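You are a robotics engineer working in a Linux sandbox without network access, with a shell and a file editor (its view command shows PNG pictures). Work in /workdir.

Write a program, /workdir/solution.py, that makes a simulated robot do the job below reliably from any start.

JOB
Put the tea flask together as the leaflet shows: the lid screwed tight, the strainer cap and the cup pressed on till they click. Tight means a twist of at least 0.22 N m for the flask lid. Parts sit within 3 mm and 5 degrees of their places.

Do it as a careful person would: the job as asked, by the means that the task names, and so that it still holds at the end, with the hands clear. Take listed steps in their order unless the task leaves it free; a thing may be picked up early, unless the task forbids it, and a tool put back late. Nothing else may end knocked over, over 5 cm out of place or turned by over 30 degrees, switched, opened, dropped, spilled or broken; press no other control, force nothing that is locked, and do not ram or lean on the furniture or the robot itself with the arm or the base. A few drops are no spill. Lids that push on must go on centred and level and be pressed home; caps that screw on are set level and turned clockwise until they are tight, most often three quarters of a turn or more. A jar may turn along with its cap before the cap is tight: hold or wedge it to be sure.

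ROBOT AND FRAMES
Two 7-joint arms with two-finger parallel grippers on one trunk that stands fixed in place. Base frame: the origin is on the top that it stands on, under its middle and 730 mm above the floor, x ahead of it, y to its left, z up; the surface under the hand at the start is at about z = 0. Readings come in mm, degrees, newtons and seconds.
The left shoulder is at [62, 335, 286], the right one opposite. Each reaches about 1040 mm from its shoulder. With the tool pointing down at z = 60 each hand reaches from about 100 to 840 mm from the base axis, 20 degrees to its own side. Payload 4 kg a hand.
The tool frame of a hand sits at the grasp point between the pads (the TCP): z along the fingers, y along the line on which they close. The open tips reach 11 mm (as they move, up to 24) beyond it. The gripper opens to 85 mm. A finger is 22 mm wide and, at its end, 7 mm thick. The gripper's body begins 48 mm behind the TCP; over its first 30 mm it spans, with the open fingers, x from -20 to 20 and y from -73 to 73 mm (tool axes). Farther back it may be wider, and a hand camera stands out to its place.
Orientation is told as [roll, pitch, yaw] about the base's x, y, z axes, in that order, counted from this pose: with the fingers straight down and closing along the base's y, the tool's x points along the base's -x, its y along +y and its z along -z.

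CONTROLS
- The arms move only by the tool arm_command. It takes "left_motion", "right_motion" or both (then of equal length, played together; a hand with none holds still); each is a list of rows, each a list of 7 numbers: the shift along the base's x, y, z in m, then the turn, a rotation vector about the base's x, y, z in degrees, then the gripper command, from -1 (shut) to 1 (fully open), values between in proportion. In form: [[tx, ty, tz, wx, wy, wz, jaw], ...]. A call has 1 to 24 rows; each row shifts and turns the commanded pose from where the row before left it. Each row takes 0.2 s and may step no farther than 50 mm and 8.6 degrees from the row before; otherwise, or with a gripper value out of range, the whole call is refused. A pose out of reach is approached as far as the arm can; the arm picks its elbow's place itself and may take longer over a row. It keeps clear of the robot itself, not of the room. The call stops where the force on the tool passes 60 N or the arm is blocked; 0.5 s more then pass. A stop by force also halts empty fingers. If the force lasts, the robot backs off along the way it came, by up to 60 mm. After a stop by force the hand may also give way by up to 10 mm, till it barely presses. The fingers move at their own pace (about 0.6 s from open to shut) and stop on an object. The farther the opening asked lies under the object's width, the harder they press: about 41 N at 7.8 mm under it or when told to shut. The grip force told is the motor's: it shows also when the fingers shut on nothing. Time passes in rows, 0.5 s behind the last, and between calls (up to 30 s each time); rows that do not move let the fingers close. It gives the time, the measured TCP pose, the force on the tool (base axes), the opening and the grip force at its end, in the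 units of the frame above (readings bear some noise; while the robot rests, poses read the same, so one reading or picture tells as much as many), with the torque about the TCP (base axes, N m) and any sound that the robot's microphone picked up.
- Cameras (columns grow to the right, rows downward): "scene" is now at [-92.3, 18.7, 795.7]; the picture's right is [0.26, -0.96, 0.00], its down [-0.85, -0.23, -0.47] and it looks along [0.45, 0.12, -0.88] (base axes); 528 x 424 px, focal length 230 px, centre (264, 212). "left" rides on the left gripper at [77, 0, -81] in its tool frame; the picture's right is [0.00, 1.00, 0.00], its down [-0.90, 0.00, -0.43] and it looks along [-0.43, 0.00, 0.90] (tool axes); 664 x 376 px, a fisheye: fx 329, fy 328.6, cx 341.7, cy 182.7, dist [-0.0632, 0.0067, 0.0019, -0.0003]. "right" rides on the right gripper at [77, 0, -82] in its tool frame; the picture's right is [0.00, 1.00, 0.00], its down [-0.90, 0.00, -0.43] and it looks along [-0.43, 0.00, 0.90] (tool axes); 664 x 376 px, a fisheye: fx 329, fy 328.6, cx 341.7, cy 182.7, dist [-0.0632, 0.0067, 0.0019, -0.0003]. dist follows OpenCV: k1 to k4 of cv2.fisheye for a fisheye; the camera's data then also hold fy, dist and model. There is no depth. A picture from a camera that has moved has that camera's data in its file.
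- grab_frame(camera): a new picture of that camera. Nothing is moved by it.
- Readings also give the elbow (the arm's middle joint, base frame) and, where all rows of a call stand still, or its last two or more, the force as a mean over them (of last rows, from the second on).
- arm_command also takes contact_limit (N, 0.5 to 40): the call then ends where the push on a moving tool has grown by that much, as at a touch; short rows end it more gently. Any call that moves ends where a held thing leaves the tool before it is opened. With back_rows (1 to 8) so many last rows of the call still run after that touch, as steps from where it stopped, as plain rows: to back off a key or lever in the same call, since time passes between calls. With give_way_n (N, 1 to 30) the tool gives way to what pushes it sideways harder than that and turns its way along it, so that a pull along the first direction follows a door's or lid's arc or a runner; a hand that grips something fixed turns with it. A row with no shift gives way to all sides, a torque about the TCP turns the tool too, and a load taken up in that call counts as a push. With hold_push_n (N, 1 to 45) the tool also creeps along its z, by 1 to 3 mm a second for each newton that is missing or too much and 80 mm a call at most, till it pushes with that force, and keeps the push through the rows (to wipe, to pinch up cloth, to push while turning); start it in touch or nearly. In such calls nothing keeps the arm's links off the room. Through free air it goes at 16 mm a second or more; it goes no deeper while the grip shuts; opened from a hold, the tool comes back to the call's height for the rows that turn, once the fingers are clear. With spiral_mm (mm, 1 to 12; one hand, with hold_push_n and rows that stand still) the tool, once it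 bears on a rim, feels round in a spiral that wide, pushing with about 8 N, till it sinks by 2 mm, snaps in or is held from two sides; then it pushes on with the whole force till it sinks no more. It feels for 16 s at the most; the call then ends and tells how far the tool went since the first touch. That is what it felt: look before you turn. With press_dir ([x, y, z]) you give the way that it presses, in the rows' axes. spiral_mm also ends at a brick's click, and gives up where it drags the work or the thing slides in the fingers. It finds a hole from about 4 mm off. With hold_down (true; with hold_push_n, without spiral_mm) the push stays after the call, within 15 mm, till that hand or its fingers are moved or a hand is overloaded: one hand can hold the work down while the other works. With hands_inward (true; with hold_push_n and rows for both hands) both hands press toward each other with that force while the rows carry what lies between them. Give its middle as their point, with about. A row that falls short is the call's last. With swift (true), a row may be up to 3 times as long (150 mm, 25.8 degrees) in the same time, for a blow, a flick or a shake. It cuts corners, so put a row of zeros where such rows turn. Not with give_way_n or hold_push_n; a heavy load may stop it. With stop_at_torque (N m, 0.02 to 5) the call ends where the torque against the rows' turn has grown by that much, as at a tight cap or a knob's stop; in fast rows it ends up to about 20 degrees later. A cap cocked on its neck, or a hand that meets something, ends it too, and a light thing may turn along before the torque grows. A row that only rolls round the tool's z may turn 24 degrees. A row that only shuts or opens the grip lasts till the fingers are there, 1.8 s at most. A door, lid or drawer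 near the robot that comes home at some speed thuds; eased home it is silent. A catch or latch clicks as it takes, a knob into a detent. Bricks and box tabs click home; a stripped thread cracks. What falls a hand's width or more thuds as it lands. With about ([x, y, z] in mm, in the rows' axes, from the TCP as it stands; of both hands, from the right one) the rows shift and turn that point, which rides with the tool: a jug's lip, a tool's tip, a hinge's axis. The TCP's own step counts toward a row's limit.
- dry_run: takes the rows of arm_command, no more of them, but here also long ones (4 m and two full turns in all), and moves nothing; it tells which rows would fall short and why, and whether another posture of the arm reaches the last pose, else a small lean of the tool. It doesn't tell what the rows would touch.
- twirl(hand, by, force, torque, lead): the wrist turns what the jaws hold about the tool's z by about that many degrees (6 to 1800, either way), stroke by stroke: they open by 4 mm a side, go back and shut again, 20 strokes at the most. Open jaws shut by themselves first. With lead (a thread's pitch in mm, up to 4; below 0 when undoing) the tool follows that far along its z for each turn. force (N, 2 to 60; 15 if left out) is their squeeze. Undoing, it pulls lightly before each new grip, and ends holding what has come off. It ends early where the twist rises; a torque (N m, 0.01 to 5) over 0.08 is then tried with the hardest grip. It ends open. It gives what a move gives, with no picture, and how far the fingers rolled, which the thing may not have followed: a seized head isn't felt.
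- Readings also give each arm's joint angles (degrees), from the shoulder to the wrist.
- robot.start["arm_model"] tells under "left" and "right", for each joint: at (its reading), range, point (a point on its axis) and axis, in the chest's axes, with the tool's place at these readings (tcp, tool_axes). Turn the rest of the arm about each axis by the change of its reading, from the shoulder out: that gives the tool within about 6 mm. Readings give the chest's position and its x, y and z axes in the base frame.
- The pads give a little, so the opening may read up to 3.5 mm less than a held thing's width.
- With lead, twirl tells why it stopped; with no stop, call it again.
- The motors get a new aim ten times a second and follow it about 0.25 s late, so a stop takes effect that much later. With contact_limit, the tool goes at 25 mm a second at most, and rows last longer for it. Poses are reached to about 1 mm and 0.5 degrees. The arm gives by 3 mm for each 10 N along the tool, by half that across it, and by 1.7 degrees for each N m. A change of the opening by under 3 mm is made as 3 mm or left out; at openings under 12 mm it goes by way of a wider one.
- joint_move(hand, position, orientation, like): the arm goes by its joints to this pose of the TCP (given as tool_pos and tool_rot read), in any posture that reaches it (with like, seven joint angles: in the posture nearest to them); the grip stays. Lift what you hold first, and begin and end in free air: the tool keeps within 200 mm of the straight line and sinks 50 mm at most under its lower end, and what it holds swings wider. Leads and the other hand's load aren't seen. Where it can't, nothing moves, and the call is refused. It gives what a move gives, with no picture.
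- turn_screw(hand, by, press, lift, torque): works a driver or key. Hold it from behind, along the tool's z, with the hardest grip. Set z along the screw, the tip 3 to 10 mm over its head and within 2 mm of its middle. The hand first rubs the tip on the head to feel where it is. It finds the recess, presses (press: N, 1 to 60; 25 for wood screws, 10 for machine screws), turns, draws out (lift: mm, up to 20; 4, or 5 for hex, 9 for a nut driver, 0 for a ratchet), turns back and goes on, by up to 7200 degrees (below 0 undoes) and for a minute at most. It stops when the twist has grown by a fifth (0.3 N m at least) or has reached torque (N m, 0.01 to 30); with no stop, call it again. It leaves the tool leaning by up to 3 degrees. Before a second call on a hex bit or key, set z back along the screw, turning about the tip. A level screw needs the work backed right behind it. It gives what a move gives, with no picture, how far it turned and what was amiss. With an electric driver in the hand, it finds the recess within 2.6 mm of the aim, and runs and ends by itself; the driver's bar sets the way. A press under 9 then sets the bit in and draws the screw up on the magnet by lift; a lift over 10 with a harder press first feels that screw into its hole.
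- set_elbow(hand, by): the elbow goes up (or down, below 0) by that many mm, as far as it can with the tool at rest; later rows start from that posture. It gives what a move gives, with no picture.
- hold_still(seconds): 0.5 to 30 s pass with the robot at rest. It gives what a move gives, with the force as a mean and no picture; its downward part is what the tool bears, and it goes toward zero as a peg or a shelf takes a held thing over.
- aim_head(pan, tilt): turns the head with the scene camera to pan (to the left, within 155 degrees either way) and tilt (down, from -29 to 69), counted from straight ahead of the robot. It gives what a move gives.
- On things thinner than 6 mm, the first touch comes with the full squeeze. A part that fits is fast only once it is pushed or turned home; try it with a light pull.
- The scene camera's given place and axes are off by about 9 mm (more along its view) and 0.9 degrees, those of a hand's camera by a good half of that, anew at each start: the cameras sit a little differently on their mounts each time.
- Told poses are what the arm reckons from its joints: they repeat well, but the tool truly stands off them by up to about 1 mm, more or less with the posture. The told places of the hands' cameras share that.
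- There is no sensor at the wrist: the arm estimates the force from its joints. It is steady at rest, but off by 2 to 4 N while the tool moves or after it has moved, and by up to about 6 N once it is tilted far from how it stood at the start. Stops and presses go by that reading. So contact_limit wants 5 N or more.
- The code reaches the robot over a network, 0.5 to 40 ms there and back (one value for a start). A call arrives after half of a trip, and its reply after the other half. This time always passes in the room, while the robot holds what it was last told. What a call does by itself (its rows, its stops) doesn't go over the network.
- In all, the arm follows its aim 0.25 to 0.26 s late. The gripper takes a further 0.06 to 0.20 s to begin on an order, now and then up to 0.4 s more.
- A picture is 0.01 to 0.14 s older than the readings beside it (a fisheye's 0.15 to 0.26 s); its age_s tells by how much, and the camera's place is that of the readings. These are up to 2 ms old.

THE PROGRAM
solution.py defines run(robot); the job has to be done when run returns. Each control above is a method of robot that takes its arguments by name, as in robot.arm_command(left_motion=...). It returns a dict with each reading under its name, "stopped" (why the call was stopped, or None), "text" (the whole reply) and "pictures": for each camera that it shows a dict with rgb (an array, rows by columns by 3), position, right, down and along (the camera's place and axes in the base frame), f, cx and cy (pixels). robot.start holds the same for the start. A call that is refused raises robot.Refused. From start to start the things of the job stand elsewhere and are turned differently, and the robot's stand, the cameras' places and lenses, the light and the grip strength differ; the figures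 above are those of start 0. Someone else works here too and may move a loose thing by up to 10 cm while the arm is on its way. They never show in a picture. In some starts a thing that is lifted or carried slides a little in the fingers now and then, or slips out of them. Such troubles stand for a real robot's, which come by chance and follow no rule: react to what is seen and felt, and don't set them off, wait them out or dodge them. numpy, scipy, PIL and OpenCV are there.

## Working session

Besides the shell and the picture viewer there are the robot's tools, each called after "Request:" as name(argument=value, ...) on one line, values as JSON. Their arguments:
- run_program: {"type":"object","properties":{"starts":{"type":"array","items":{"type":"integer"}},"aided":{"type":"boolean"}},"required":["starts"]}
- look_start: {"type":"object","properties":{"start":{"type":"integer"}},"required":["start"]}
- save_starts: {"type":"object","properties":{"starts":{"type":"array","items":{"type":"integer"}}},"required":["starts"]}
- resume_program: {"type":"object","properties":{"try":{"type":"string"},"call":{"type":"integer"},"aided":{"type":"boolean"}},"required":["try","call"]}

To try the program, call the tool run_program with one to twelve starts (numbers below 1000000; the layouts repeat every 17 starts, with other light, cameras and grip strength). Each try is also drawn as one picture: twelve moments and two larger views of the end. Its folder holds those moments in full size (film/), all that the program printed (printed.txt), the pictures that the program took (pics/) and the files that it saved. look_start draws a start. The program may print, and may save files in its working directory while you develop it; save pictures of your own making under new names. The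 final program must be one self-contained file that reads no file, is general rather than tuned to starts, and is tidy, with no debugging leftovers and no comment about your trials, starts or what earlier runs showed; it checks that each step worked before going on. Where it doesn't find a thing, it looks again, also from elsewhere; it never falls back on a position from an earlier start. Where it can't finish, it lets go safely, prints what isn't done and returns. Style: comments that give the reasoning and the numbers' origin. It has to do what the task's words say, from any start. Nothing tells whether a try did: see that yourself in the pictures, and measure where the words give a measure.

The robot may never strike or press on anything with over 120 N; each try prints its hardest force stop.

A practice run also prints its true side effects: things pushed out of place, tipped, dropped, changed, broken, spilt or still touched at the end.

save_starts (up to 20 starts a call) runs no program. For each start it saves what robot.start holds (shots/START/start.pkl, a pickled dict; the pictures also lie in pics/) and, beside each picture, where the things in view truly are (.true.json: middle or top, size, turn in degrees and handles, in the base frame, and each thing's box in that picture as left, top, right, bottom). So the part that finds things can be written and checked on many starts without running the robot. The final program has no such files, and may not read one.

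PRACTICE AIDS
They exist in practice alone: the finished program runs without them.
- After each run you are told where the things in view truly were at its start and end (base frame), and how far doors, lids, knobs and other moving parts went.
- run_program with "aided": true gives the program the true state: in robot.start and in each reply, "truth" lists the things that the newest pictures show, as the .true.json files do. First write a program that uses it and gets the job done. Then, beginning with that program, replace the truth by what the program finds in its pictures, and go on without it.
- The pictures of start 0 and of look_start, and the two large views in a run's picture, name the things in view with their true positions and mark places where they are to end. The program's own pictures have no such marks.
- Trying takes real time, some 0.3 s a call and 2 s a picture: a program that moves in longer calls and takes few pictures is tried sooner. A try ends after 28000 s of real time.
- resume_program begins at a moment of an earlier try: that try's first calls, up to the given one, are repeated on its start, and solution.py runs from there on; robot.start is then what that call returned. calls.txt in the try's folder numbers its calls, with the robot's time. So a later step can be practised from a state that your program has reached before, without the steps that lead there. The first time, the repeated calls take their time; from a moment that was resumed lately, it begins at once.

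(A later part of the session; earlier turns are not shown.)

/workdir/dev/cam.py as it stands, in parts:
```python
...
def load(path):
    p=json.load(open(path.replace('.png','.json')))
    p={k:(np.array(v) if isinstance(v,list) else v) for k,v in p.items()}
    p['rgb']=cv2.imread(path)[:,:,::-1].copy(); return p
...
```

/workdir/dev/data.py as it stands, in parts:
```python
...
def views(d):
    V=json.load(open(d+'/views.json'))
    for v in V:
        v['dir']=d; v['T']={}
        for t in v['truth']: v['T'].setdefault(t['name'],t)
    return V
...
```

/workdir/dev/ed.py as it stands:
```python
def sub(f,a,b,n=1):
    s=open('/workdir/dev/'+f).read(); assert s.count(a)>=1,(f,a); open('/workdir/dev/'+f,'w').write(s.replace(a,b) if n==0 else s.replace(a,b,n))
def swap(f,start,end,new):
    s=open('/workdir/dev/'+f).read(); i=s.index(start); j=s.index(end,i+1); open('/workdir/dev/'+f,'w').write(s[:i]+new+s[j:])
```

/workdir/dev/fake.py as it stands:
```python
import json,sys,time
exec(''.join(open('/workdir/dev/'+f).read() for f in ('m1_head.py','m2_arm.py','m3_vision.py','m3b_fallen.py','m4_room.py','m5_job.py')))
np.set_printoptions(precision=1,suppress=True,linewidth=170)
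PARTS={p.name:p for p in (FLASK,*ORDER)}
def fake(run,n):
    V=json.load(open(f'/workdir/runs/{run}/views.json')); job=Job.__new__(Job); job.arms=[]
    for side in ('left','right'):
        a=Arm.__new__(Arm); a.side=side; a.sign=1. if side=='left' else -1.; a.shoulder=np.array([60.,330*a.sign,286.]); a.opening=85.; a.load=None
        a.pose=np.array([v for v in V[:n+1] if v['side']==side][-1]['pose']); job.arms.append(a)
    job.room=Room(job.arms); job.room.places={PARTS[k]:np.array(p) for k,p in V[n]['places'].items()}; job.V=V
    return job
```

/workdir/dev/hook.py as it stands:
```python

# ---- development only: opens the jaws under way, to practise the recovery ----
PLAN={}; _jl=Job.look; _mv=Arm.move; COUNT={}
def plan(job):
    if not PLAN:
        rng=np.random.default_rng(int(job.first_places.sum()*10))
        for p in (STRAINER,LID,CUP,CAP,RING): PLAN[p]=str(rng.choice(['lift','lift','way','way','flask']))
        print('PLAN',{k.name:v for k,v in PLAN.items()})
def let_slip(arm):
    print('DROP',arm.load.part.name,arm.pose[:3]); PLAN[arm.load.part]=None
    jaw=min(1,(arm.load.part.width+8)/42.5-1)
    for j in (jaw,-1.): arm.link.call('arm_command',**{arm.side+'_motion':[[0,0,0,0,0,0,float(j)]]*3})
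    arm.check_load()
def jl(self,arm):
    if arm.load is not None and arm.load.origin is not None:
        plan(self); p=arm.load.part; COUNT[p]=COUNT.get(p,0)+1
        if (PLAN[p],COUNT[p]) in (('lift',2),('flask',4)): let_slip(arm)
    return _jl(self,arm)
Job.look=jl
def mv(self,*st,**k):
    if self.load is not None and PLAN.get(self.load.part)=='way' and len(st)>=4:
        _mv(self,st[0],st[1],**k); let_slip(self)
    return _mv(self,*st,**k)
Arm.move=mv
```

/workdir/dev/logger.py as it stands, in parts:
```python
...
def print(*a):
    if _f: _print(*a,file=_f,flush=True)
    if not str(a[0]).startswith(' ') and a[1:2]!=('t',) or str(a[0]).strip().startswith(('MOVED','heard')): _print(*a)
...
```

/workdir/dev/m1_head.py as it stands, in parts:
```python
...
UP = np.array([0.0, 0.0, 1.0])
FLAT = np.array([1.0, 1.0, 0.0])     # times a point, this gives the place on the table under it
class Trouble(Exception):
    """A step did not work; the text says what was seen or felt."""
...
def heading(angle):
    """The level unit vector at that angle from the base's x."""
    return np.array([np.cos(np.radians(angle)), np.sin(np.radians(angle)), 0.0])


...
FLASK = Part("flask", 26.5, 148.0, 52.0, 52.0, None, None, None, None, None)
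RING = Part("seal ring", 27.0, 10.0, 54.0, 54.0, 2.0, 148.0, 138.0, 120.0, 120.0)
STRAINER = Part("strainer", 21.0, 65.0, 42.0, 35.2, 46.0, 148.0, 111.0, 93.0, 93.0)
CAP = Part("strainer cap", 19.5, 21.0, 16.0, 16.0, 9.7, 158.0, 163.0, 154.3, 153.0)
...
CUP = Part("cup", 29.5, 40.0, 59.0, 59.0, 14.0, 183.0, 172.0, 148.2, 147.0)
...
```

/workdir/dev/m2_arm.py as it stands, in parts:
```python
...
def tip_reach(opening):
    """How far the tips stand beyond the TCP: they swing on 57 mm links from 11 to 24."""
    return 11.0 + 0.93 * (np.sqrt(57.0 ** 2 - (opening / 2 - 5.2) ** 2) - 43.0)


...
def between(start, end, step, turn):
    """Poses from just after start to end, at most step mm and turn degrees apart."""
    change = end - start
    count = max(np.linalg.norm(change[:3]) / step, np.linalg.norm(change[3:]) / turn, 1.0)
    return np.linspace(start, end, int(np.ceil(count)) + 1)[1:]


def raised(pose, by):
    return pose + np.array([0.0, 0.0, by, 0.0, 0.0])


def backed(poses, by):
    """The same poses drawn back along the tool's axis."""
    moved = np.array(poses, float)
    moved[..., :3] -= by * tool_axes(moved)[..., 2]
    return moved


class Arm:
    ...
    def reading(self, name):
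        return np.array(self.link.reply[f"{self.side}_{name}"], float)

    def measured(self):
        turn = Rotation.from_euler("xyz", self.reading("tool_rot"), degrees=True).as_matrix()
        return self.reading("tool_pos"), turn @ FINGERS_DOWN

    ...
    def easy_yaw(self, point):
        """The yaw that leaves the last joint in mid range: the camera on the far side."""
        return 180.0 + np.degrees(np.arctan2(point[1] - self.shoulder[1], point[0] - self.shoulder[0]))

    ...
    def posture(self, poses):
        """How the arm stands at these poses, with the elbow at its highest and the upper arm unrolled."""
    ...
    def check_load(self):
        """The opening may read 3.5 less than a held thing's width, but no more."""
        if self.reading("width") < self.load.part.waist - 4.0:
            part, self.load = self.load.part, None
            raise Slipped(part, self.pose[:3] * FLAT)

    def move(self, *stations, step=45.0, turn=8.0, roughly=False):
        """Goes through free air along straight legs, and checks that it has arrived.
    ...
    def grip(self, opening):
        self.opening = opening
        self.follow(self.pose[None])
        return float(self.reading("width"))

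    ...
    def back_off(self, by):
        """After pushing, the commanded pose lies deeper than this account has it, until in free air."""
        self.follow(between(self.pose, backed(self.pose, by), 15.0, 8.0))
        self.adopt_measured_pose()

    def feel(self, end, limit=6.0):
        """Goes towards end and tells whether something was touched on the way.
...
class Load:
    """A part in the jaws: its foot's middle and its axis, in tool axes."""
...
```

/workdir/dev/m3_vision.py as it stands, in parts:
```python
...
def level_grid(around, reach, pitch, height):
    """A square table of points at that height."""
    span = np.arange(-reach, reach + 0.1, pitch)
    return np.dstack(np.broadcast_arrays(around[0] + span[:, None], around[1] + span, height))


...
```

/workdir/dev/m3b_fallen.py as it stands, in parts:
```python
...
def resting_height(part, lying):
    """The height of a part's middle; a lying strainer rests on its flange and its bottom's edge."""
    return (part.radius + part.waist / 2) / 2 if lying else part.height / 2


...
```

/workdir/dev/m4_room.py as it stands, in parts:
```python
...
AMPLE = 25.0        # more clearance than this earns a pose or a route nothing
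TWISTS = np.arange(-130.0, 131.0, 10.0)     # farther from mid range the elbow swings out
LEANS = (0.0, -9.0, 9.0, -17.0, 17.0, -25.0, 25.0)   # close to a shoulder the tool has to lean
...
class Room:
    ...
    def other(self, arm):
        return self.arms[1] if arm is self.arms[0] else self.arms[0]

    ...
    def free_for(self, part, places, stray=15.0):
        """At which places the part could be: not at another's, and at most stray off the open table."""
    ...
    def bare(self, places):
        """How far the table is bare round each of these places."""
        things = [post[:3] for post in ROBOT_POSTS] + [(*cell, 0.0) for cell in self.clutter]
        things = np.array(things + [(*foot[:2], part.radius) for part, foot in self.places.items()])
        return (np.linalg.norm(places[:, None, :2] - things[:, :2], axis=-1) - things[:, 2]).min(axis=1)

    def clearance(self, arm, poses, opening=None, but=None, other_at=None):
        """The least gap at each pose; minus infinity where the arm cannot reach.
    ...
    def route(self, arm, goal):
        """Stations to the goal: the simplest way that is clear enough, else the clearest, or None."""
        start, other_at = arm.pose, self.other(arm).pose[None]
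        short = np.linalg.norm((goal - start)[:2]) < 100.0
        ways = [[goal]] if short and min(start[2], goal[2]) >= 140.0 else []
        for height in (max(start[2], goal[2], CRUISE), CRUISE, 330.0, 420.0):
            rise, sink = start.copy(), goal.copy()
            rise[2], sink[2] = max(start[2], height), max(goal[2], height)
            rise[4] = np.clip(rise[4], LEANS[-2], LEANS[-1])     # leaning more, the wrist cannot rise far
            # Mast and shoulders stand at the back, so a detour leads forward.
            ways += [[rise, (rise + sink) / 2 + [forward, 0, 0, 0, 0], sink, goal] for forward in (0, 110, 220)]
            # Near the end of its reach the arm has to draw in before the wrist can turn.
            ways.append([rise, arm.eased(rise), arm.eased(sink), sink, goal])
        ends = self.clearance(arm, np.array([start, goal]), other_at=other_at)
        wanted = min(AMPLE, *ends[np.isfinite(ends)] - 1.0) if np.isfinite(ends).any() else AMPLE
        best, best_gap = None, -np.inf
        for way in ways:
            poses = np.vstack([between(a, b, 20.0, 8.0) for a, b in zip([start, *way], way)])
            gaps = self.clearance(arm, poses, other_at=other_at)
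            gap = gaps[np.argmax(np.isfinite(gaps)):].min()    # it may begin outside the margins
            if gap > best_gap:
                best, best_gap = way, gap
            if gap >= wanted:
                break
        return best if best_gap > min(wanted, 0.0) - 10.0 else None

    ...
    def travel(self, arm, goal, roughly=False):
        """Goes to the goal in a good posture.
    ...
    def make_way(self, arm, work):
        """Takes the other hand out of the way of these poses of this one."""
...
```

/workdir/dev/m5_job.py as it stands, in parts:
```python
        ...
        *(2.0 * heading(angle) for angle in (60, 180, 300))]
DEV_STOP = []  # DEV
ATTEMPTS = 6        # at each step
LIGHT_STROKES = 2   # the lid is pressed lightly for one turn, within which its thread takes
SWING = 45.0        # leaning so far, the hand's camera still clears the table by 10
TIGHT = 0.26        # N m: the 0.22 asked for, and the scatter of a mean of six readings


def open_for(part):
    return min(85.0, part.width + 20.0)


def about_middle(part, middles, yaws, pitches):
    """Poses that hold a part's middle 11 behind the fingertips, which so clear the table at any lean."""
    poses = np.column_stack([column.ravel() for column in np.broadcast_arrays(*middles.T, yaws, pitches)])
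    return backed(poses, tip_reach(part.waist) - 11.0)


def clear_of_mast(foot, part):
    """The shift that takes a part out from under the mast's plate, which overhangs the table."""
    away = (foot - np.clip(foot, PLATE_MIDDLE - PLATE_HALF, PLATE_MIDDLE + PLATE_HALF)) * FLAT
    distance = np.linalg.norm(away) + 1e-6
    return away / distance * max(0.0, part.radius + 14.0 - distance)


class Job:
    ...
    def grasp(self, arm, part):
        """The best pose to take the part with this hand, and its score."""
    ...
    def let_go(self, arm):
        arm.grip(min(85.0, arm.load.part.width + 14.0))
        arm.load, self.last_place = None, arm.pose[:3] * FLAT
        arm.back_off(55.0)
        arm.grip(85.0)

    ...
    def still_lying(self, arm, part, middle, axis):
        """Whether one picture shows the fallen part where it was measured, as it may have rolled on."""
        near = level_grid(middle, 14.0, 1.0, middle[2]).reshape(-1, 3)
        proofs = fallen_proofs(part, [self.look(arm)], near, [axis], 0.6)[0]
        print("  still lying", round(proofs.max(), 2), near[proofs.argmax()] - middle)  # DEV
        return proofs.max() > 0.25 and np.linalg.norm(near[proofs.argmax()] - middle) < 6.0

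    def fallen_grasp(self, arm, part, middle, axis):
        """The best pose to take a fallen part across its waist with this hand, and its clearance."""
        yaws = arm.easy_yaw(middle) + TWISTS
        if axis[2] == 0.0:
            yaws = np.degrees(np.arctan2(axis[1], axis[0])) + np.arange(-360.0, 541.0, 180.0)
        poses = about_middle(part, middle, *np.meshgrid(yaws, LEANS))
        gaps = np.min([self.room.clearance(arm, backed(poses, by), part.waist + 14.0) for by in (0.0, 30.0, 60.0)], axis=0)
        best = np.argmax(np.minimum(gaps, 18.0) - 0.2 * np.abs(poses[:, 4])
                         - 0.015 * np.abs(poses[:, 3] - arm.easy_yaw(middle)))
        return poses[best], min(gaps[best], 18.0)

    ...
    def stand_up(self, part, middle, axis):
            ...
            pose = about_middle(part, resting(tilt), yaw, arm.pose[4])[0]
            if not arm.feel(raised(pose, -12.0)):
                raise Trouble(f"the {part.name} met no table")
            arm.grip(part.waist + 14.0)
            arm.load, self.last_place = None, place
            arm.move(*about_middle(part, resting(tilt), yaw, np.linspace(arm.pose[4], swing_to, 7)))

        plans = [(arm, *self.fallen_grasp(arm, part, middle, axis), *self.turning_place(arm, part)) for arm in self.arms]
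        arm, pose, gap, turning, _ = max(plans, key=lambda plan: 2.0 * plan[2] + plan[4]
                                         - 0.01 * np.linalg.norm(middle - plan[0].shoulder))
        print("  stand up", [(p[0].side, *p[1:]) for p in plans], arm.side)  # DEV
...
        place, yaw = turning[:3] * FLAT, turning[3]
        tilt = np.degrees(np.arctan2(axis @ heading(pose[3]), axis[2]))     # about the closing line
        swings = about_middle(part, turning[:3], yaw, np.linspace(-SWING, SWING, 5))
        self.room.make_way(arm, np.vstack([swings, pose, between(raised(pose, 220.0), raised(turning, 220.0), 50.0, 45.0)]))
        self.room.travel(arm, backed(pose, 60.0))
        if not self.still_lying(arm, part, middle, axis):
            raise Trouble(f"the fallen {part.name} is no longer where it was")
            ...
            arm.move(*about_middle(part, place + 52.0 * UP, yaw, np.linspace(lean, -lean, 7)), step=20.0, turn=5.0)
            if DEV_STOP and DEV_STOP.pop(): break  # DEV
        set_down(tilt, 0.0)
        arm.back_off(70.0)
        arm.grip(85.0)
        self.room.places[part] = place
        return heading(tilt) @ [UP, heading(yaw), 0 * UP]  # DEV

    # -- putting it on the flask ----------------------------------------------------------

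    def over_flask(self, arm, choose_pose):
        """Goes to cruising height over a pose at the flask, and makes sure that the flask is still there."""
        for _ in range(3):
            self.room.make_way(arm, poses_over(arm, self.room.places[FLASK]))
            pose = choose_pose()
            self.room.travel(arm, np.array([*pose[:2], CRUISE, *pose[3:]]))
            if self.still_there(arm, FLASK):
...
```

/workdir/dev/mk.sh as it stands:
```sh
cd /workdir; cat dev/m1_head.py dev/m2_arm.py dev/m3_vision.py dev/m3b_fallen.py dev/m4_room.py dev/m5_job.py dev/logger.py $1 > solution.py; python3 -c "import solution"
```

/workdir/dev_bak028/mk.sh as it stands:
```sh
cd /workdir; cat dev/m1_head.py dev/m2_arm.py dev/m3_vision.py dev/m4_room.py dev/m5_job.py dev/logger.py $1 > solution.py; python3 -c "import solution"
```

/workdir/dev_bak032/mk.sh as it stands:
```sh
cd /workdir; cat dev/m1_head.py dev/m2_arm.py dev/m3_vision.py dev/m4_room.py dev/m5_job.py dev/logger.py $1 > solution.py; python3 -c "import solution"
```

```bash
cd /workdir && python3 - <<'E'
import json,glob,collections
D=collections.defaultdict(list)
for d in sorted(glob.glob('/workdir/runs/0[23][0-9]_*/views.json')):
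    V=json.load(open(d)); seen=set()
    for v in V:
        if v.get('load') and 'set_on' in v['tag'] and 'pose' in v and v['load'][0] not in seen:
            seen.add(v['load'][0]); 
            if abs(v['pose'][4])>3: D[v['load'][0]].append('%s:%d'%(d.split('/')[3].replace('start',''),round(v['pose'][4])))
for k in D: print(k,*D[k])
E
cat > /tmp/reach.py <<'E'
exec(open('/workdir/dev/fake.py').read())
j=fake('034_start10',88); j.flask_seen_by=None; L,R=j.arms
j.room.places={FLASK:np.array([300.,30,0])}
for part in (RING,CAP,CUP):
    print(part.name)
    for x in range(760,-1,-40):
        row=''
        for y in range(900,-1,-30):
            j.room.places[part]=np.array([x,y,0.]); s=max(j.grasp(a,part)[1] for a in j.arms)
            row+='#' if not np.isfinite(s) else ('-' if s<5 else '.')
        print('%4d'%x,row)
    del j.room.places[part]; break
E
python3 /tmp/reach.py
```

```text
strainer 020_0:-17 022_20:9 022_27:-9 022_29:-25 028_44:-9 028_46:25 034_3:9
seal ring 020_4:-17 021_11:-9 022_20:-17 028_36:-17 033_13:-25 033_5:-25 034_13:-25 034_3:-17
lid 021_11:-9 021_9:-9
cup 021_9:-9 022_27:-17 022_33:-17 026_16:-17 026_8:-17 028_42:-17 028_44:-17
strainer cap 022_33:-17 026_16:-17 033_5:-25
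seal ring
 760 ######.........................
 720 ####...........................
 680 ##.............................
 640 #..............................
 600 ...............................
 560 ...............................
 520 ...............................
 480 ...............................
 440 ...............................
 400 ...............................
 360 ...............................
 320 ............................---
 280 ............................---
 240 ...............................
 200 ...............................
 160 ...............................
 120 ................-----..........
  80 ................------.........
  40 ................------.......--
   0 ................------.......--
```

```bash
cd /workdir && cat > /tmp/e5.py <<'E'
import sys; sys.path.insert(0,'/workdir/dev')
from ed import *
J='m5_job.py'
sub(J,'*np.meshgrid(yaws, LEANS))','*np.meshgrid(yaws, (*LEANS, -35.0, 35.0, -SWING, SWING)))')
sub(J,'arm, pose, gap, turning, _ = max','arm, pose, gap, turning, room = max')
sub(J,'if gap < -10.0: ','if min(gap, room) < -10.0: ')
sub('m4_room.py','''            rise[4] = np.clip(rise[4], LEANS[-2], LEANS[-1])     # leaning more, the wrist cannot rise far
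''','''            rise[4], sink[4] = np.clip([rise[4], sink[4]], *LEANS[-2:])     # leaning more, it cannot rise far
''')
E
python3 /tmp/e5.py; python3 - <<'E'
exec(open('/workdir/dev/fake.py').read())
j=fake('034_start10',88); j.flask_seen_by=None; L,R=j.arms; print(L.pose,R.pose); R.pose=np.array([280.,-330,420,180,0])
m=np.array([156,372.5,19.3])
for a in range(0,180,20):
    p,g=j.fallen_grasp(L,STRAINER,m,heading(a)); w=j.room.route(L,backed(p,60.)) if np.isfinite(g) else None
    print(a,p,round(g,1),w and len(w), L.posture(p[None]).joints[0])
E
```

```text
[172.3 387.2 278.5  70.4   9. ] [429.9 -24.1 400.  109.6   0. ]
0 [162.7 372.5  28.9 180.  -35. ] -45.1 4 [ -8.6  42.4   0.  137.7   8.6  35.   -0. ]
20 [162.3 374.8  28.9 200.  -35. ] -29.8 4 [-21.4  42.4   0.  136.6   1.4  36.    0. ]
40 [161.2 376.8  28.9 220.  -35. ] -25.0 4 [-34.2  42.4   0.  137.1  -5.8  35.5  -0.1]
60 [159.4 378.3  28.9 240.  -35. ] 2.0 4 [-47.   42.4   0.  139.  -13.4  33.6   0.6]
80 [157.2 379.1  28.9 260.  -35. ] 5.9 4 [-60.3  42.6   0.  142.3 -22.5  30.4   3.3]
100 [154.6 380.7  27.6 280.  -45. ] -41.5 4 [-78.   49.9   0.  139.2 -26.3  36.7   5.7]
120 [160.2 365.3  27.6 120.  -45. ] 5.2 4 [ 36.3  50.4  -0.  141.4  30.1  34.5  -8.3]
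140 [162.4 367.2  27.6 140.  -45. ] -20.2 4 [ 21.   49.5  -0.  136.1  21.1  39.7  -2.9]
160 [162.3 370.2  28.9 160.  -35. ] -25.6 4 [  4.4  42.4  -0.  140.1  16.7  32.5  -1.3]
```

```bash
cd /workdir && bash dev/mk.sh dev/hook.py
```

```text
(no output)
```

Request:
run_program(starts=[9,7,11], aided=true)

```text
start 9: the program ran to its end; ended at 1226 s after 770 calls; force stops 0; side effects: none; picture: runs/035_start9/film.png
truly, at the start (base frame, mm): tea flask middle [266.0, 594.0, 74.0], turned -95.0 degrees; seal ring middle [241.0, 760.0, 5.0], turned 147.0 degrees; tea strainer middle [135.0, 661.0, 33.0], turned -161.0 degrees; strainer cap middle [344.0, 803.0, 11.0], turned 69.0 degrees; flask lid middle [270.0, 442.0, 27.0], turned 125.0 degrees; flask cup middle [111.0, 559.0, 20.0], turned -105.0 degrees; small tray middle [330.0, 35.0, 9.0], turned -90.0 degrees; guest set leaflet middle [607.0, -85.0, 160.0], turned -90.0 degrees; dimpled guest glass middle [395.0, 220.0, 28.0], turned 50.0 degrees; guest cup middle [311.0, 225.0, 36.0], turned -50.0 degrees; guest cup middle [478.0, 220.0, 36.0], turned 51.0 degrees; dimpled guest glass middle [226.0, 221.0, 28.0], turned 99.0 degrees; tall guest glass middle [393.0, 317.0, 50.0], turned 99.0 degrees; dimpled guest glass middle [310.0, 312.0, 28.0], turned 37.0 degrees; guest cup middle [480.0, 317.0, 36.0], turned -86.0 degrees; guest cup middle [224.0, 317.0, 36.0], turned 111.0 degrees
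truly, at the end (base frame, mm): tea flask middle [265.0, 595.0, 74.0], turned -48.0 degrees; seal ring middle [265.0, 596.0, 125.0], turned 172.0 degrees; tea strainer middle [264.0, 595.0, 126.0], turned -129.0 degrees; flask lid middle [265.0, 595.0, 156.0], turned -103.0 degrees; flask cup middle [265.0, 595.0, 167.0], turned -67.0 degrees; guest cup middle [224.0, 317.0, 36.0], turned 111.0 degrees; flask leaflet middle [536.0, 777.0, 133.0], turned -96.0 degrees; dimpled guest glass middle [310.0, 312.0, 28.0], turned 37.0 degrees; tall guest glass middle [393.0, 317.0, 50.0], turned 99.0 degrees; guest set leaflet middle [607.0, -85.0, 160.0], turned -90.0 degrees; small tray middle [330.0, 35.0, 9.0], turned -90.0 degrees; guest cup middle [311.0, 225.0, 36.0], turned -50.0 degrees; dimpled guest glass middle [395.0, 220.0, 28.0], turned 50.0 degrees; guest cup middle [480.0, 317.0, 36.0], turned -86.0 degrees; guest cup middle [478.0, 220.0, 36.0], turned 51.0 degrees; dimpled guest glass middle [226.0, 221.0, 28.0], turned 99.0 degrees
PLAN {'strainer': 'way', 'lid': 'way', 'cup': 'way', 'strainer cap': 'lift', 'seal ring': 'lift'}
DROP seal ring [239.7 759.7  90. ]
Trying again: the seal ring slipped out of the fingers.
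DROP strainer [199.  627.1 250. ]
Trying again: the strainer slipped out of the fingers.
Trying again: the strainer slipped out of the fingers.
    MOVED strainer [74.0, 761.0, 20.0] -> [-15.0, 854.0, 20.0] tilt 86 t 286.1 ['jl', 'look_round', 'seen_on_flask']
    MOVED strainer [-15.0, 854.0, 20.0] -> [203.0, 728.0, 33.0] tilt 0 t 381.9 ['jl', 'look_round', 'inspect']
DROP strainer cap [342.7 802.8 101.7]
Trying again: the strainer cap slipped out of the fingers.
    MOVED strainer cap [343.0, 803.0, 11.0] -> [322.0, 819.0, 11.0] tilt 0 t 482.8 ['jl', 'look_round', 'seen_on_flask']
DROP lid [269.3 520.7 250. ]
Trying again: the lid slipped out of the fingers.
    MOVED lid [271.0, 441.0, 94.0] -> [3.0, 721.0, 27.0] tilt 180 t 608.4 ['jl', 'look_round', 'seen_on_flask']
    MOVED lid [3.0, 721.0, 27.0] -> [202.0, 727.0, 27.0] tilt 0 t 716.3 ['jl', 'look_round', 'inspect']
DROP cup [188.2 579.  250. ]
Trying again: the cup slipped out of the fingers.
    MOVED cup [112.0, 558.0, 88.0] -> [296.0, 388.0, 20.0] tilt 180 t 950.9 ['jl', 'look_round', 'seen_on_flask']
Trying again: the cup slipped out of the fingers.
    MOVED cup [296.0, 388.0, 20.0] -> [302.0, 695.0, 20.0] tilt 180 t 1043.4 ['jl', 'look_round', 'seen_on_flask']
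    MOVED cup [302.0, 695.0, 20.0] -> [251.0, 752.0, 20.0] tilt 0 t 1154.1 ['jl', 'look_round', 'inspect']
The flask is put together.

start 7: the program ran to its end; ended at 436 s after 285 calls; force stops 0; side effects: none; picture: runs/035_start7/film.png
truly, at the start (base frame, mm): tea flask middle [451.0, -235.0, 74.0], turned -99.0 degrees; seal ring middle [391.0, -111.0, 5.0], turned 48.0 degrees; tea strainer middle [508.0, -93.0, 33.0], turned 12.0 degrees; strainer cap middle [446.0, -30.0, 11.0], turned 79.0 degrees; flask lid middle [346.0, -270.0, 27.0], turned -121.0 degrees; flask cup middle [619.0, -19.0, 20.0], turned -80.0 degrees; flask leaflet middle [439.0, 167.0, 133.0], turned 10.0 degrees; tall guest glass middle [733.0, 42.0, 50.0], turned -171.0 degrees; guest cup middle [733.0, -126.0, 36.0], turned -159.0 degrees; dimpled guest glass middle [738.0, -40.0, 28.0], turned 127.0 degrees
truly, at the end (base frame, mm): tea flask middle [451.0, -235.0, 74.0], turned -99.0 degrees; seal ring middle [451.0, -235.0, 125.0], turned 24.0 degrees; tea strainer middle [419.0, -58.0, 20.0], turned 62.0 degrees; strainer cap middle [446.0, -30.0, 11.0], turned 79.0 degrees; flask lid middle [346.0, -270.0, 27.0], turned -121.0 degrees; flask cup middle [619.0, -19.0, 20.0], turned -80.0 degrees; flask leaflet middle [439.0, 167.0, 133.0], turned 10.0 degrees; guest cup middle [733.0, -126.0, 36.0], turned -159.0 degrees; dimpled guest glass middle [738.0, -40.0, 28.0], turned 127.0 degrees; tall guest glass middle [733.0, 42.0, 50.0], turned -171.0 degrees; guest cup middle [733.0, 130.0, 36.0], turned 4.0 degrees; guest cup middle [825.0, -39.0, 36.0], turned 40.0 degrees
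PLAN {'strainer': 'lift', 'lid': 'way', 'cup': 'lift', 'strainer cap': 'lift', 'seal ring': 'lift'}
DROP seal ring [ 391.  -110.9   90. ]
Trying again: the seal ring slipped out of the fingers.
DROP strainer [508.3 -93.9 135.9]
Trying again: the strainer slipped out of the fingers.
    MOVED strainer [509.0, -95.0, 33.0] -> [419.0, -58.0, 20.0] tilt 86 t 227.6 ['jl', 'look_round', 'seen_on_flask']
Trying again: the fallen strainer lies where no hand can take it.
Trying again: the fallen strainer lies where no hand can take it.
Trying again: the fallen strainer lies where no hand can take it.
Trying again: the fallen strainer lies where no hand can take it.
Not done: the fallen strainer lies where no hand can take it. Still to be fitted: strainer, strainer cap, lid, cup.

start 11: the program ran to its end; ended at 751 s after 500 calls; force stops 0; side effects: none; picture: runs/035_start11/film.png
truly, at the start (base frame, mm): tea flask middle [320.0, 53.0, 74.0], turned -158.0 degrees; seal ring middle [293.0, 365.0, 5.0], turned 72.0 degrees; tea strainer middle [217.0, 12.0, 33.0], turned 105.0 degrees; strainer cap middle [282.0, 194.0, 11.0], turned 27.0 degrees; flask lid middle [105.0, -4.0, 27.0], turned -63.0 degrees; flask cup middle [218.0, -74.0, 20.0], turned -120.0 degrees; flask leaflet middle [482.0, 148.0, 133.0], turned -86.0 degrees; tall guest glass middle [342.0, -283.0, 50.0], turned 99.0 degrees; guest cup middle [430.0, -283.0, 36.0], turned -86.0 degrees; dimpled guest glass middle [260.0, -288.0, 28.0], turned 37.0 degrees; guest cup middle [174.0, -283.0, 36.0], turned 111.0 degrees; guest cup middle [428.0, -380.0, 36.0], turned 51.0 degrees; dimpled guest glass middle [345.0, -380.0, 28.0], turned 50.0 degrees; guest cup middle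 [261.0, -375.0, 36.0], turned -50.0 degrees
truly, at the end (base frame, mm): tea flask middle [322.0, 54.0, 74.0], turned -119.0 degrees; seal ring middle [322.0, 55.0, 125.0], turned 34.0 degrees; tea strainer middle [321.0, 54.0, 126.0], turned 127.0 degrees; flask lid middle [322.0, 54.0, 156.0], turned -66.0 degrees; flask cup middle [322.0, 54.0, 167.0], turned -97.0 degrees; flask leaflet middle [482.0, 148.0, 133.0], turned -86.0 degrees; tall guest glass middle [342.0, -283.0, 50.0], turned 99.0 degrees; guest cup middle [261.0, -375.0, 36.0], turned -50.0 degrees; dimpled guest glass middle [260.0, -288.0, 28.0], turned 37.0 degrees; guest cup middle [174.0, -283.0, 36.0], turned 111.0 degrees; dimpled guest glass middle [345.0, -380.0, 28.0], turned 50.0 degrees; dimpled guest glass middle [175.0, -379.0, 28.0], turned 99.0 degrees; guest cup middle [428.0, -380.0, 36.0], turned 51.0 degrees; guest cup middle [430.0, -283.0, 36.0], turned -86.0 degrees
    MOVED seal ring [293.0, 365.0, 5.0] -> [287.0, 447.0, 5.0] tilt 0 t 99.4 ['jl', 'still_there', 'fetch']
Trying again: the seal ring is no longer where it was.
PLAN {'strainer': 'flask', 'lid': 'flask', 'cup': 'lift', 'strainer cap': 'flask', 'seal ring': 'lift'}
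DROP seal ring [288.1 447.   90. ]
Trying again: the seal ring slipped out of the fingers.
DROP strainer [320.5  52.2 229.3]
Trying again: the strainer slipped out of the fingers.
DROP strainer cap [319.8  52.  204.2]
Trying again: the strainer cap slipped out of the fingers.
DROP lid [322.3  49.5 222. ]
Trying again: the lid slipped out of the fingers.
DROP cup [218.6 -74.3 101. ]
Trying again: the cup slipped out of the fingers.
    MOVED cup [219.0, -73.0, 20.0] -> [206.0, -76.0, 20.0] tilt 0 t 624.8 ['jl', 'look_round', 'seen_on_flask']
The flask is put together.
```

```bash
cd /workdir && cat > /tmp/e6.py <<'E'
import sys; sys.path.insert(0,'/workdir/dev')
from ed import *
J='m5_job.py'
sub('m2_arm.py','''        if self.reading("width") < self.load.part.waist - 4.0:''','''        if self.reading("width") < min(self.load.part.waist, self.load.part.height) - 4.0:''')
swap(J,'def about_middle(','def clear_of_mast','''def about_middle(width, middles, yaws, pitches):
    """Poses that hold a part's middle 11 behind the fingertips, which so clear the table at any lean."""
    poses = np.column_stack([column.ravel() for column in np.broadcast_arrays(*middles.T, yaws, pitches)])
    return backed(poses, tip_reach(width) - 11.0)


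''')
sub(J,'DEV_STOP = []  # DEV\n','')
sub(J,'''

def open_for(''','''# How a fallen part is taken: by which hand, in which pose, across which width, and where it is
# then turned; gap is the least clearance in all that.
Rescue = namedtuple("Rescue", "arm pose width turning gap")


def open_for(''')
sub(J,'arm.grip(min(85.0, arm.load.part.width + 14.0))','arm.grip(min(85.0, arm.reading("width") + 15.0))')
swap(J,'    def fallen_grasp(','    # -- putting it on the flask','''    def fallen_grasp(self, arm, middle, width, yaws):
        """The best pose to take a fallen part with this hand, and its clearance."""
        poses = about_middle(width, middle, *np.meshgrid(yaws, (*LEANS, -35.0, 35.0, -SWING, SWING)))
        gaps = np.min([self.room.clearance(arm, backed(poses, by), width + 14.0) for by in (0, 30, 60)], axis=0)
        twists = np.abs(poses[:, 3] - arm.easy_yaw(middle))
        best = np.argmax(np.minimum(gaps, 18.0) - 0.2 * np.abs(poses[:, 4]) - 0.015 * twists)
        return poses[best], gaps[best]

    def turning_place(self, arm, part):
        """A pose near the parts' middle from which the hand can swing to both sides, and its clearance."""
        middle = np.median(self.first_places, axis=0)
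        places = level_grid(middle, 250.0, 25.0, 25.0).reshape(-1, 3)
        room = np.where(self.room.free_for(part, places, stray=4.3), self.room.bare(places), 0.0)
        poses = np.array([[*place, arm.easy_yaw(place) + twist, 0.0] for twist in TWISTS[::2]
                          for place in places[room >= min(55.0, room.max())]])
        swung = [about_middle(part.waist, poses[:, :3], poses[:, 3], pitch) for pitch in SWINGS]
        gaps = np.min([self.room.clearance(arm, each, part.waist + 14.0) for each in swung], axis=0)
        best = np.argmax(np.minimum(gaps, AMPLE) - 0.02 * np.linalg.norm(poses[:, :3] - middle, axis=1))
        return poses[best], gaps[best]

    def plan_rescue(self, part, middle, axis, by_ends=False):
        """The clearer of the two hands' ways to take a fallen part, across its waist or by its ends."""
        width, plans = part.height if by_ends else part.waist, []
        along = np.degrees(np.arctan2(axis[1], axis[0])) + 90.0 * by_ends + np.arange(-540.0, 541.0, 180.0)
        for arm in sorted(self.arms, key=lambda arm: np.linalg.norm(middle - arm.shoulder)):
            pose, gap = self.fallen_grasp(arm, middle, width, arm.easy_yaw(middle) + TWISTS if axis[2] else along)
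            turning, room = self.turning_place(arm, part)
            plans.append(Rescue(arm, pose, width, turning, min(gap, room, 15.0)))
        print("  plans", by_ends, *((p.arm.side, p.pose, p.turning, round(p.gap, 1)) for p in plans))  # DEV
        return max(plans, key=lambda plan: plan.gap)

    def grip_fallen(self, plan, part, middle, axis, origin=None):
        if not -3.5 < plan.arm.grip(0.0) - plan.width < 10.0:       # the strainer's flange adds 7
            raise Trouble(f"the hand missed the fallen {part.name}")
        position, axes = plan.arm.measured()
        foot = middle - part.height / 2 * axis
        plan.arm.load = Load(part, (foot - position) @ axes, axis @ axes, origin)

    def carry_fallen(self, plan, part, middle, axis):
        """Takes a fallen part up and holds it over the turning place, leaning as it was taken."""
        arm, pose, width, turning, gap = plan
        if gap < -10.0:     # the hand's balls are on the ample side, and a neighbour may be brushed
            raise Trouble(f"the fallen {part.name} lies where no hand can take it")
        way = between(raised(pose, 220.0), raised(turning, 220.0), 50.0, 45.0)
        self.room.make_way(arm, np.vstack([pose, way, about_middle(width, turning[:3], turning[3], SWINGS)]))
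        self.room.travel(arm, backed(pose, 60.0))
        if not self.still_lying(arm, part, middle, axis):
            raise Trouble(f"the fallen {part.name} is no longer where it was")
        arm.grip(width + 14.0)
        arm.move(backed(pose, 45.0))
        if arm.feel(pose, 8.0):
            raise Trouble(f"the hand missed the fallen {part.name}")
        self.grip_fallen(plan, part, middle, axis, origin=pose)
        over = turning[:3] * FLAT + (middle[2] + 50.0) * UP
        self.room.travel(arm, about_middle(width, over, turning[3], pose[4])[0])

    def set_down(self, plan, middle, swing_to):
        """Lowers the load by feel till its middle is there; the opened jaws then swing round it."""
        arm, _, width, turning, _ = plan
        poses = about_middle(width, middle, turning[3], np.linspace(arm.pose[4], swing_to, 7))
        if not arm.feel(raised(poses[0], -12.0)):
            raise Trouble(f"the {arm.load.part.name} met no table")
        arm.grip(width + 14.0)
        arm.load, self.last_place = None, middle * FLAT
        arm.move(*poses)

    def stand_up(self, part, middle, axis):
        """Turns a fallen part upright at a free place, a quarter turn at a time.

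        Each time the jaws open round the resting part, swing to one side, take it again and
        swing with it to the other.
        """
        plan = self.plan_rescue(part, middle, axis)
        if plan.gap < 3.0 and not axis[2]:      # it has rolled against something: first carry it clear
            by_ends = self.plan_rescue(part, middle, axis, by_ends=True)
            if by_ends.gap > plan.gap:
                self.carry_fallen(by_ends, part, middle, axis)
                middle = by_ends.turning[:3] * FLAT + middle[2] * UP
                axis = by_ends.arm.axes @ by_ends.arm.load.axis * FLAT
                self.set_down(by_ends, middle, 0.0)
                by_ends.arm.back_off(70.0)
                by_ends.arm.grip(85.0)
                plan = self.plan_rescue(part, middle, axis)
        self.carry_fallen(plan, part, middle, axis)
        place, yaw = plan.turning[:3] * FLAT, plan.turning[3]
        tilt = np.degrees(np.arctan2(axis @ heading(plan.pose[3]), axis[2]))    # about the closing line
        lean = np.copysign(SWING, tilt)
        while abs(tilt) > SWING:
            middle = place + UP * resting_height(part, lying=abs(tilt) < 135.0)
            self.set_down(plan, middle, lean)
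            self.grip_fallen(plan, part, middle, heading(tilt)[0] * UP + heading(tilt)[1] * heading(yaw))
            # 52 up, the part's corners clear the table all through the turn.
            turn = about_middle(part.waist, place + 52.0 * UP, yaw, np.linspace(lean, -lean, 7))
            plan.arm.move(*turn, step=20.0, turn=5.0)
            tilt -= 2 * lean
        self.set_down(plan, place + UP * resting_height(part, lying=False), 0.0)
        plan.arm.back_off(70.0)
        plan.arm.grip(85.0)
        self.room.places[part] = place

''')
sub(J,'''TIGHT = 0.26 ''','''SWINGS = np.linspace(-SWING, SWING, 5)
TIGHT = 0.26 ''')
E
python3 /tmp/e6.py && bash dev/mk.sh dev/hook.py && grep -n "" runs/035_start7/calls.txt | sed -n '100,112p'; grep -n -m3 "DROP\|fallen" runs/035_start7/log.txt | cut -c1-100
```

```text
100:100 154.7 s arm_command
101:101 155.7 s hold_still
102:102 155.7 s grab_frame
103:103 157.4 s arm_command
104:104 158.4 s hold_still
105:105 158.4 s grab_frame
106:106 161.9 s arm_command
107:107 162.9 s hold_still
108:108 162.9 s grab_frame
109:109 164.2 s arm_command
110:110 165.2 s hold_still
111:111 165.2 s grab_frame
112:112 166.1 s arm_command
23:DROP seal ring [ 391.  -110.9   90. ]
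49:DROP strainer [508.3 -93.9 135.9]
56:    find 47 locate/raise_fallen cup [-1.   1.2 -0.1] 0.77/2 d3.1
```

Request:
run_program(starts=[7,5], aided=true)

```text
start 7: the program ran to its end; ended at 1081 s after 720 calls; force stops 0; side effects: none; picture: runs/036_start7/film.png
truly, at the start (base frame, mm): tea flask middle [451.0, -235.0, 74.0], turned -99.0 degrees; seal ring middle [391.0, -111.0, 5.0], turned 48.0 degrees; tea strainer middle [508.0, -93.0, 33.0], turned 12.0 degrees; strainer cap middle [446.0, -30.0, 11.0], turned 79.0 degrees; flask lid middle [346.0, -270.0, 27.0], turned -121.0 degrees; flask cup middle [619.0, -19.0, 20.0], turned -80.0 degrees; flask leaflet middle [439.0, 167.0, 133.0], turned 10.0 degrees; tall guest glass middle [733.0, 42.0, 50.0], turned -171.0 degrees; guest cup middle [733.0, -126.0, 36.0], turned -159.0 degrees; dimpled guest glass middle [738.0, -40.0, 28.0], turned 127.0 degrees
truly, at the end (base frame, mm): tea flask middle [452.0, -237.0, 74.0], turned -57.0 degrees; seal ring middle [451.0, -236.0, 125.0], turned -9.0 degrees; tea strainer middle [452.0, -236.0, 126.0], turned 156.0 degrees; strainer cap middle [452.0, -236.0, 164.0], turned 85.0 degrees; flask lid middle [452.0, -237.0, 156.0], turned -29.0 degrees; flask cup middle [452.0, -237.0, 167.0], turned -95.0 degrees; flask leaflet middle [439.0, 167.0, 133.0], turned 10.0 degrees; guest cup middle [733.0, -126.0, 36.0], turned -159.0 degrees; dimpled guest glass middle [738.0, -40.0, 28.0], turned 127.0 degrees
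PLAN {'strainer': 'way', 'lid': 'lift', 'cup': 'way', 'strainer cap': 'way', 'seal ring': 'way'}
DROP seal ring [ 420.7 -173.2  250. ]
Trying again: the seal ring slipped out of the fingers.
    MOVED seal ring [391.0, -112.0, 80.0] -> [421.0, -177.0, 5.0] tilt 180 t 110.9 ['jl', 'look_round', 'seen_on_flask']
DROP strainer [ 479.9 -164.8  250. ]
Trying again: the strainer slipped out of the fingers.
Trying again: the strainer slipped out of the fingers.
DROP strainer cap [ 450.5 -130.1  250. ]
Trying again: the strainer cap slipped out of the fingers.
    MOVED strainer cap [449.0, -25.0, 79.0] -> [431.0, -117.0, 11.0] tilt 0 t 586.6 ['jl', 'look_round', 'seen_on_flask']
DROP lid [ 345.8 -270.2  116.5]
Trying again: the lid slipped out of the fingers.
DROP cup [ 535.4 -128.   250. ]
Trying again: the cup slipped out of the fingers.
    MOVED cup [619.0, -19.0, 88.0] -> [535.0, -128.0, 20.0] tilt 0 t 966.4 ['jl', 'look_round', 'seen_on_flask']
The flask is put together.

start 5: the program ran to its end; ended at 970 s after 622 calls; force stops 0; side effects: none; picture: runs/036_start5/film.png
truly, at the start (base frame, mm): tea flask middle [306.0, -59.0, 74.0], turned -139.0 degrees; seal ring middle [245.0, -158.0, 5.0], turned -135.0 degrees; tea strainer middle [390.0, 42.0, 33.0], turned -63.0 degrees; strainer cap middle [372.0, -162.0, 11.0], turned -115.0 degrees; flask lid middle [496.0, -46.0, 27.0], turned 65.0 degrees; flask cup middle [567.0, -193.0, 20.0], turned 114.0 degrees; flask leaflet middle [456.0, 218.0, 133.0], turned -2.0 degrees; guest cup middle [733.0, -126.0, 36.0], turned -159.0 degrees
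truly, at the end (base frame, mm): tea flask middle [306.0, -57.0, 74.0], turned -95.0 degrees; seal ring middle [306.0, -57.0, 125.0], turned -4.0 degrees; tea strainer middle [306.0, -58.0, 126.0], turned 48.0 degrees; flask lid middle [306.0, -57.0, 156.0], turned 117.0 degrees; flask cup middle [306.0, -57.0, 167.0], turned 148.0 degrees; flask leaflet middle [456.0, 219.0, 133.0], turned -2.0 degrees
PLAN {'strainer': 'lift', 'lid': 'flask', 'cup': 'lift', 'strainer cap': 'way', 'seal ring': 'way'}
DROP seal ring [ 274.8 -107.9  250. ]
Trying again: the seal ring slipped out of the fingers.
    MOVED seal ring [245.0, -159.0, 74.0] -> [271.0, -102.0, 5.0] tilt 0 t 114.8 ['jl', 'look_round', 'seen_on_flask']
DROP strainer [389.8  41.8 135.9]
Trying again: the strainer slipped out of the fingers.
    MOVED strainer [389.0, 41.0, 33.0] -> [511.0, 53.0, 20.0] tilt 86 t 259.8 ['jl', 'look_round', 'seen_on_flask']
    MOVED strainer [511.0, 53.0, 20.0] -> [255.0, -191.0, 33.0] tilt 0 t 379.9 ['jl', 'look_round', 'inspect']
    MOVED strainer [255.0, -191.0, 33.0] -> [166.0, -149.0, 33.0] tilt 0 t 409.7 ['jl', 'still_there', 'fetch']
Trying again: the strainer is no longer where it was.
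DROP strainer cap [ 337.5 -110.4  250. ]
Trying again: the strainer cap slipped out of the fingers.
    MOVED strainer cap [372.0, -162.0, 79.0] -> [344.0, -111.0, 11.0] tilt 0 t 534.4 ['jl', 'look_round', 'seen_on_flask']
DROP lid [304.9 -58.  221. ]
Trying again: the lid slipped out of the fingers.
DROP cup [ 565.4 -192.7  101. ]
Trying again: the cup slipped out of the fingers.
    MOVED cup [566.0, -193.0, 20.0] -> [545.0, -173.0, 20.0] tilt 0 t 868.2 ['jl', 'look_round', 'seen_on_flask']
The flask is put together.
```

```bash
cd /workdir && grep -h -E "plans|still lying" runs/036_start7/log.txt runs/036_start5/log.txt | sed 's/array//g; s/np.float64//g' | cut -c1-260; awk '$2>226 && $2<232' runs/035_start7/calls.txt; bash dev/mk.sh
```

```text
  plans False ('right', ([ 427. , -133.4,   31.1,  222. ,    0. ]), ([ 498.4, -102.6,   25. ,  137.4,    0. ]), 15.0) ('left', ([ 427. , -133.4,   31.1,   42. ,    0. ]), ([ 398.4, -102.6,   25. ,   38. ,    0. ]), 15.0)
  still lying 0.57 [-1. -1.  0.]
  plans False ('right', ([521.3, -58.2,  30.9, 219. ,  -9. ]), ([ 498.4, -102.6,   25. ,  137.4,    0. ]), 15.0) ('left', ([519.9, -59.4,  31.1,  39. ,   0. ]), ([ 398.4, -102.6,   25. ,   38. ,    0. ]), 15.0)
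  still lying 0.45 [ 1. -1.  0.]
  plans False ('left', ([509.9,  52.2,  30.9, 240. ,   9. ]), ([ 254.9, -182.8,   25. ,  -19.2,    0. ]), 15.0) ('right', ([509.9,  52.2,  30.9, 240. ,   9. ]), ([154.9, 117.2,  25. , 328. ,   0. ]), 15.0)
  still lying 0.43 [1. 1. 0.]
151 226.6 s arm_command
152 227.6 s hold_still
153 227.6 s grab_frame
154 230.9 s arm_command
155 231.9 s hold_still
156 231.9 s grab_frame
```

Request:
resume_program(try="runs/035_start7", call=153, aided=true)

```text
start 7: the program ran to its end; ended at 784 s after 337 calls; force stops 0; side effects: none; picture: runs/037_start7/film.png
truly, at the start (base frame, mm): tea flask middle [451.0, -235.0, 74.0], turned -99.0 degrees; seal ring middle [391.0, -111.0, 5.0], turned 48.0 degrees; tea strainer middle [508.0, -93.0, 33.0], turned 12.0 degrees; strainer cap middle [446.0, -30.0, 11.0], turned 79.0 degrees; flask lid middle [346.0, -270.0, 27.0], turned -121.0 degrees; flask cup middle [619.0, -19.0, 20.0], turned -80.0 degrees; flask leaflet middle [439.0, 167.0, 133.0], turned 10.0 degrees; tall guest glass middle [733.0, 42.0, 50.0], turned -171.0 degrees; guest cup middle [733.0, -126.0, 36.0], turned -159.0 degrees; dimpled guest glass middle [738.0, -40.0, 28.0], turned 127.0 degrees
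truly, at the end (base frame, mm): tea flask middle [451.0, -235.0, 74.0], turned -99.0 degrees; seal ring middle [451.0, -235.0, 125.0], turned 24.0 degrees; tea strainer middle [414.0, -63.0, 20.0], turned 52.0 degrees; strainer cap middle [447.0, -29.0, 11.0], turned 78.0 degrees; flask lid middle [346.0, -270.0, 27.0], turned -121.0 degrees; flask cup middle [619.0, -19.0, 20.0], turned -80.0 degrees; flask leaflet middle [439.0, 167.0, 133.0], turned 10.0 degrees; guest cup middle [733.0, -126.0, 36.0], turned -159.0 degrees; dimpled guest glass middle [738.0, -40.0, 28.0], turned 127.0 degrees; tall guest glass middle [733.0, 42.0, 50.0], turned -171.0 degrees
Trying again: the hand missed the fallen strainer.
Trying again: the strainer is not found in one place twice.
Trying again: the left hand has no way to [735. 131. 104.].
Trying again: the left hand has no way to [731. 138. 104.].
Trying again: the strainer is not seen at its place on the flask.
Not done: the strainer is not seen at its place on the flask. Still to be fitted: strainer, strainer cap, lid, cup.
```

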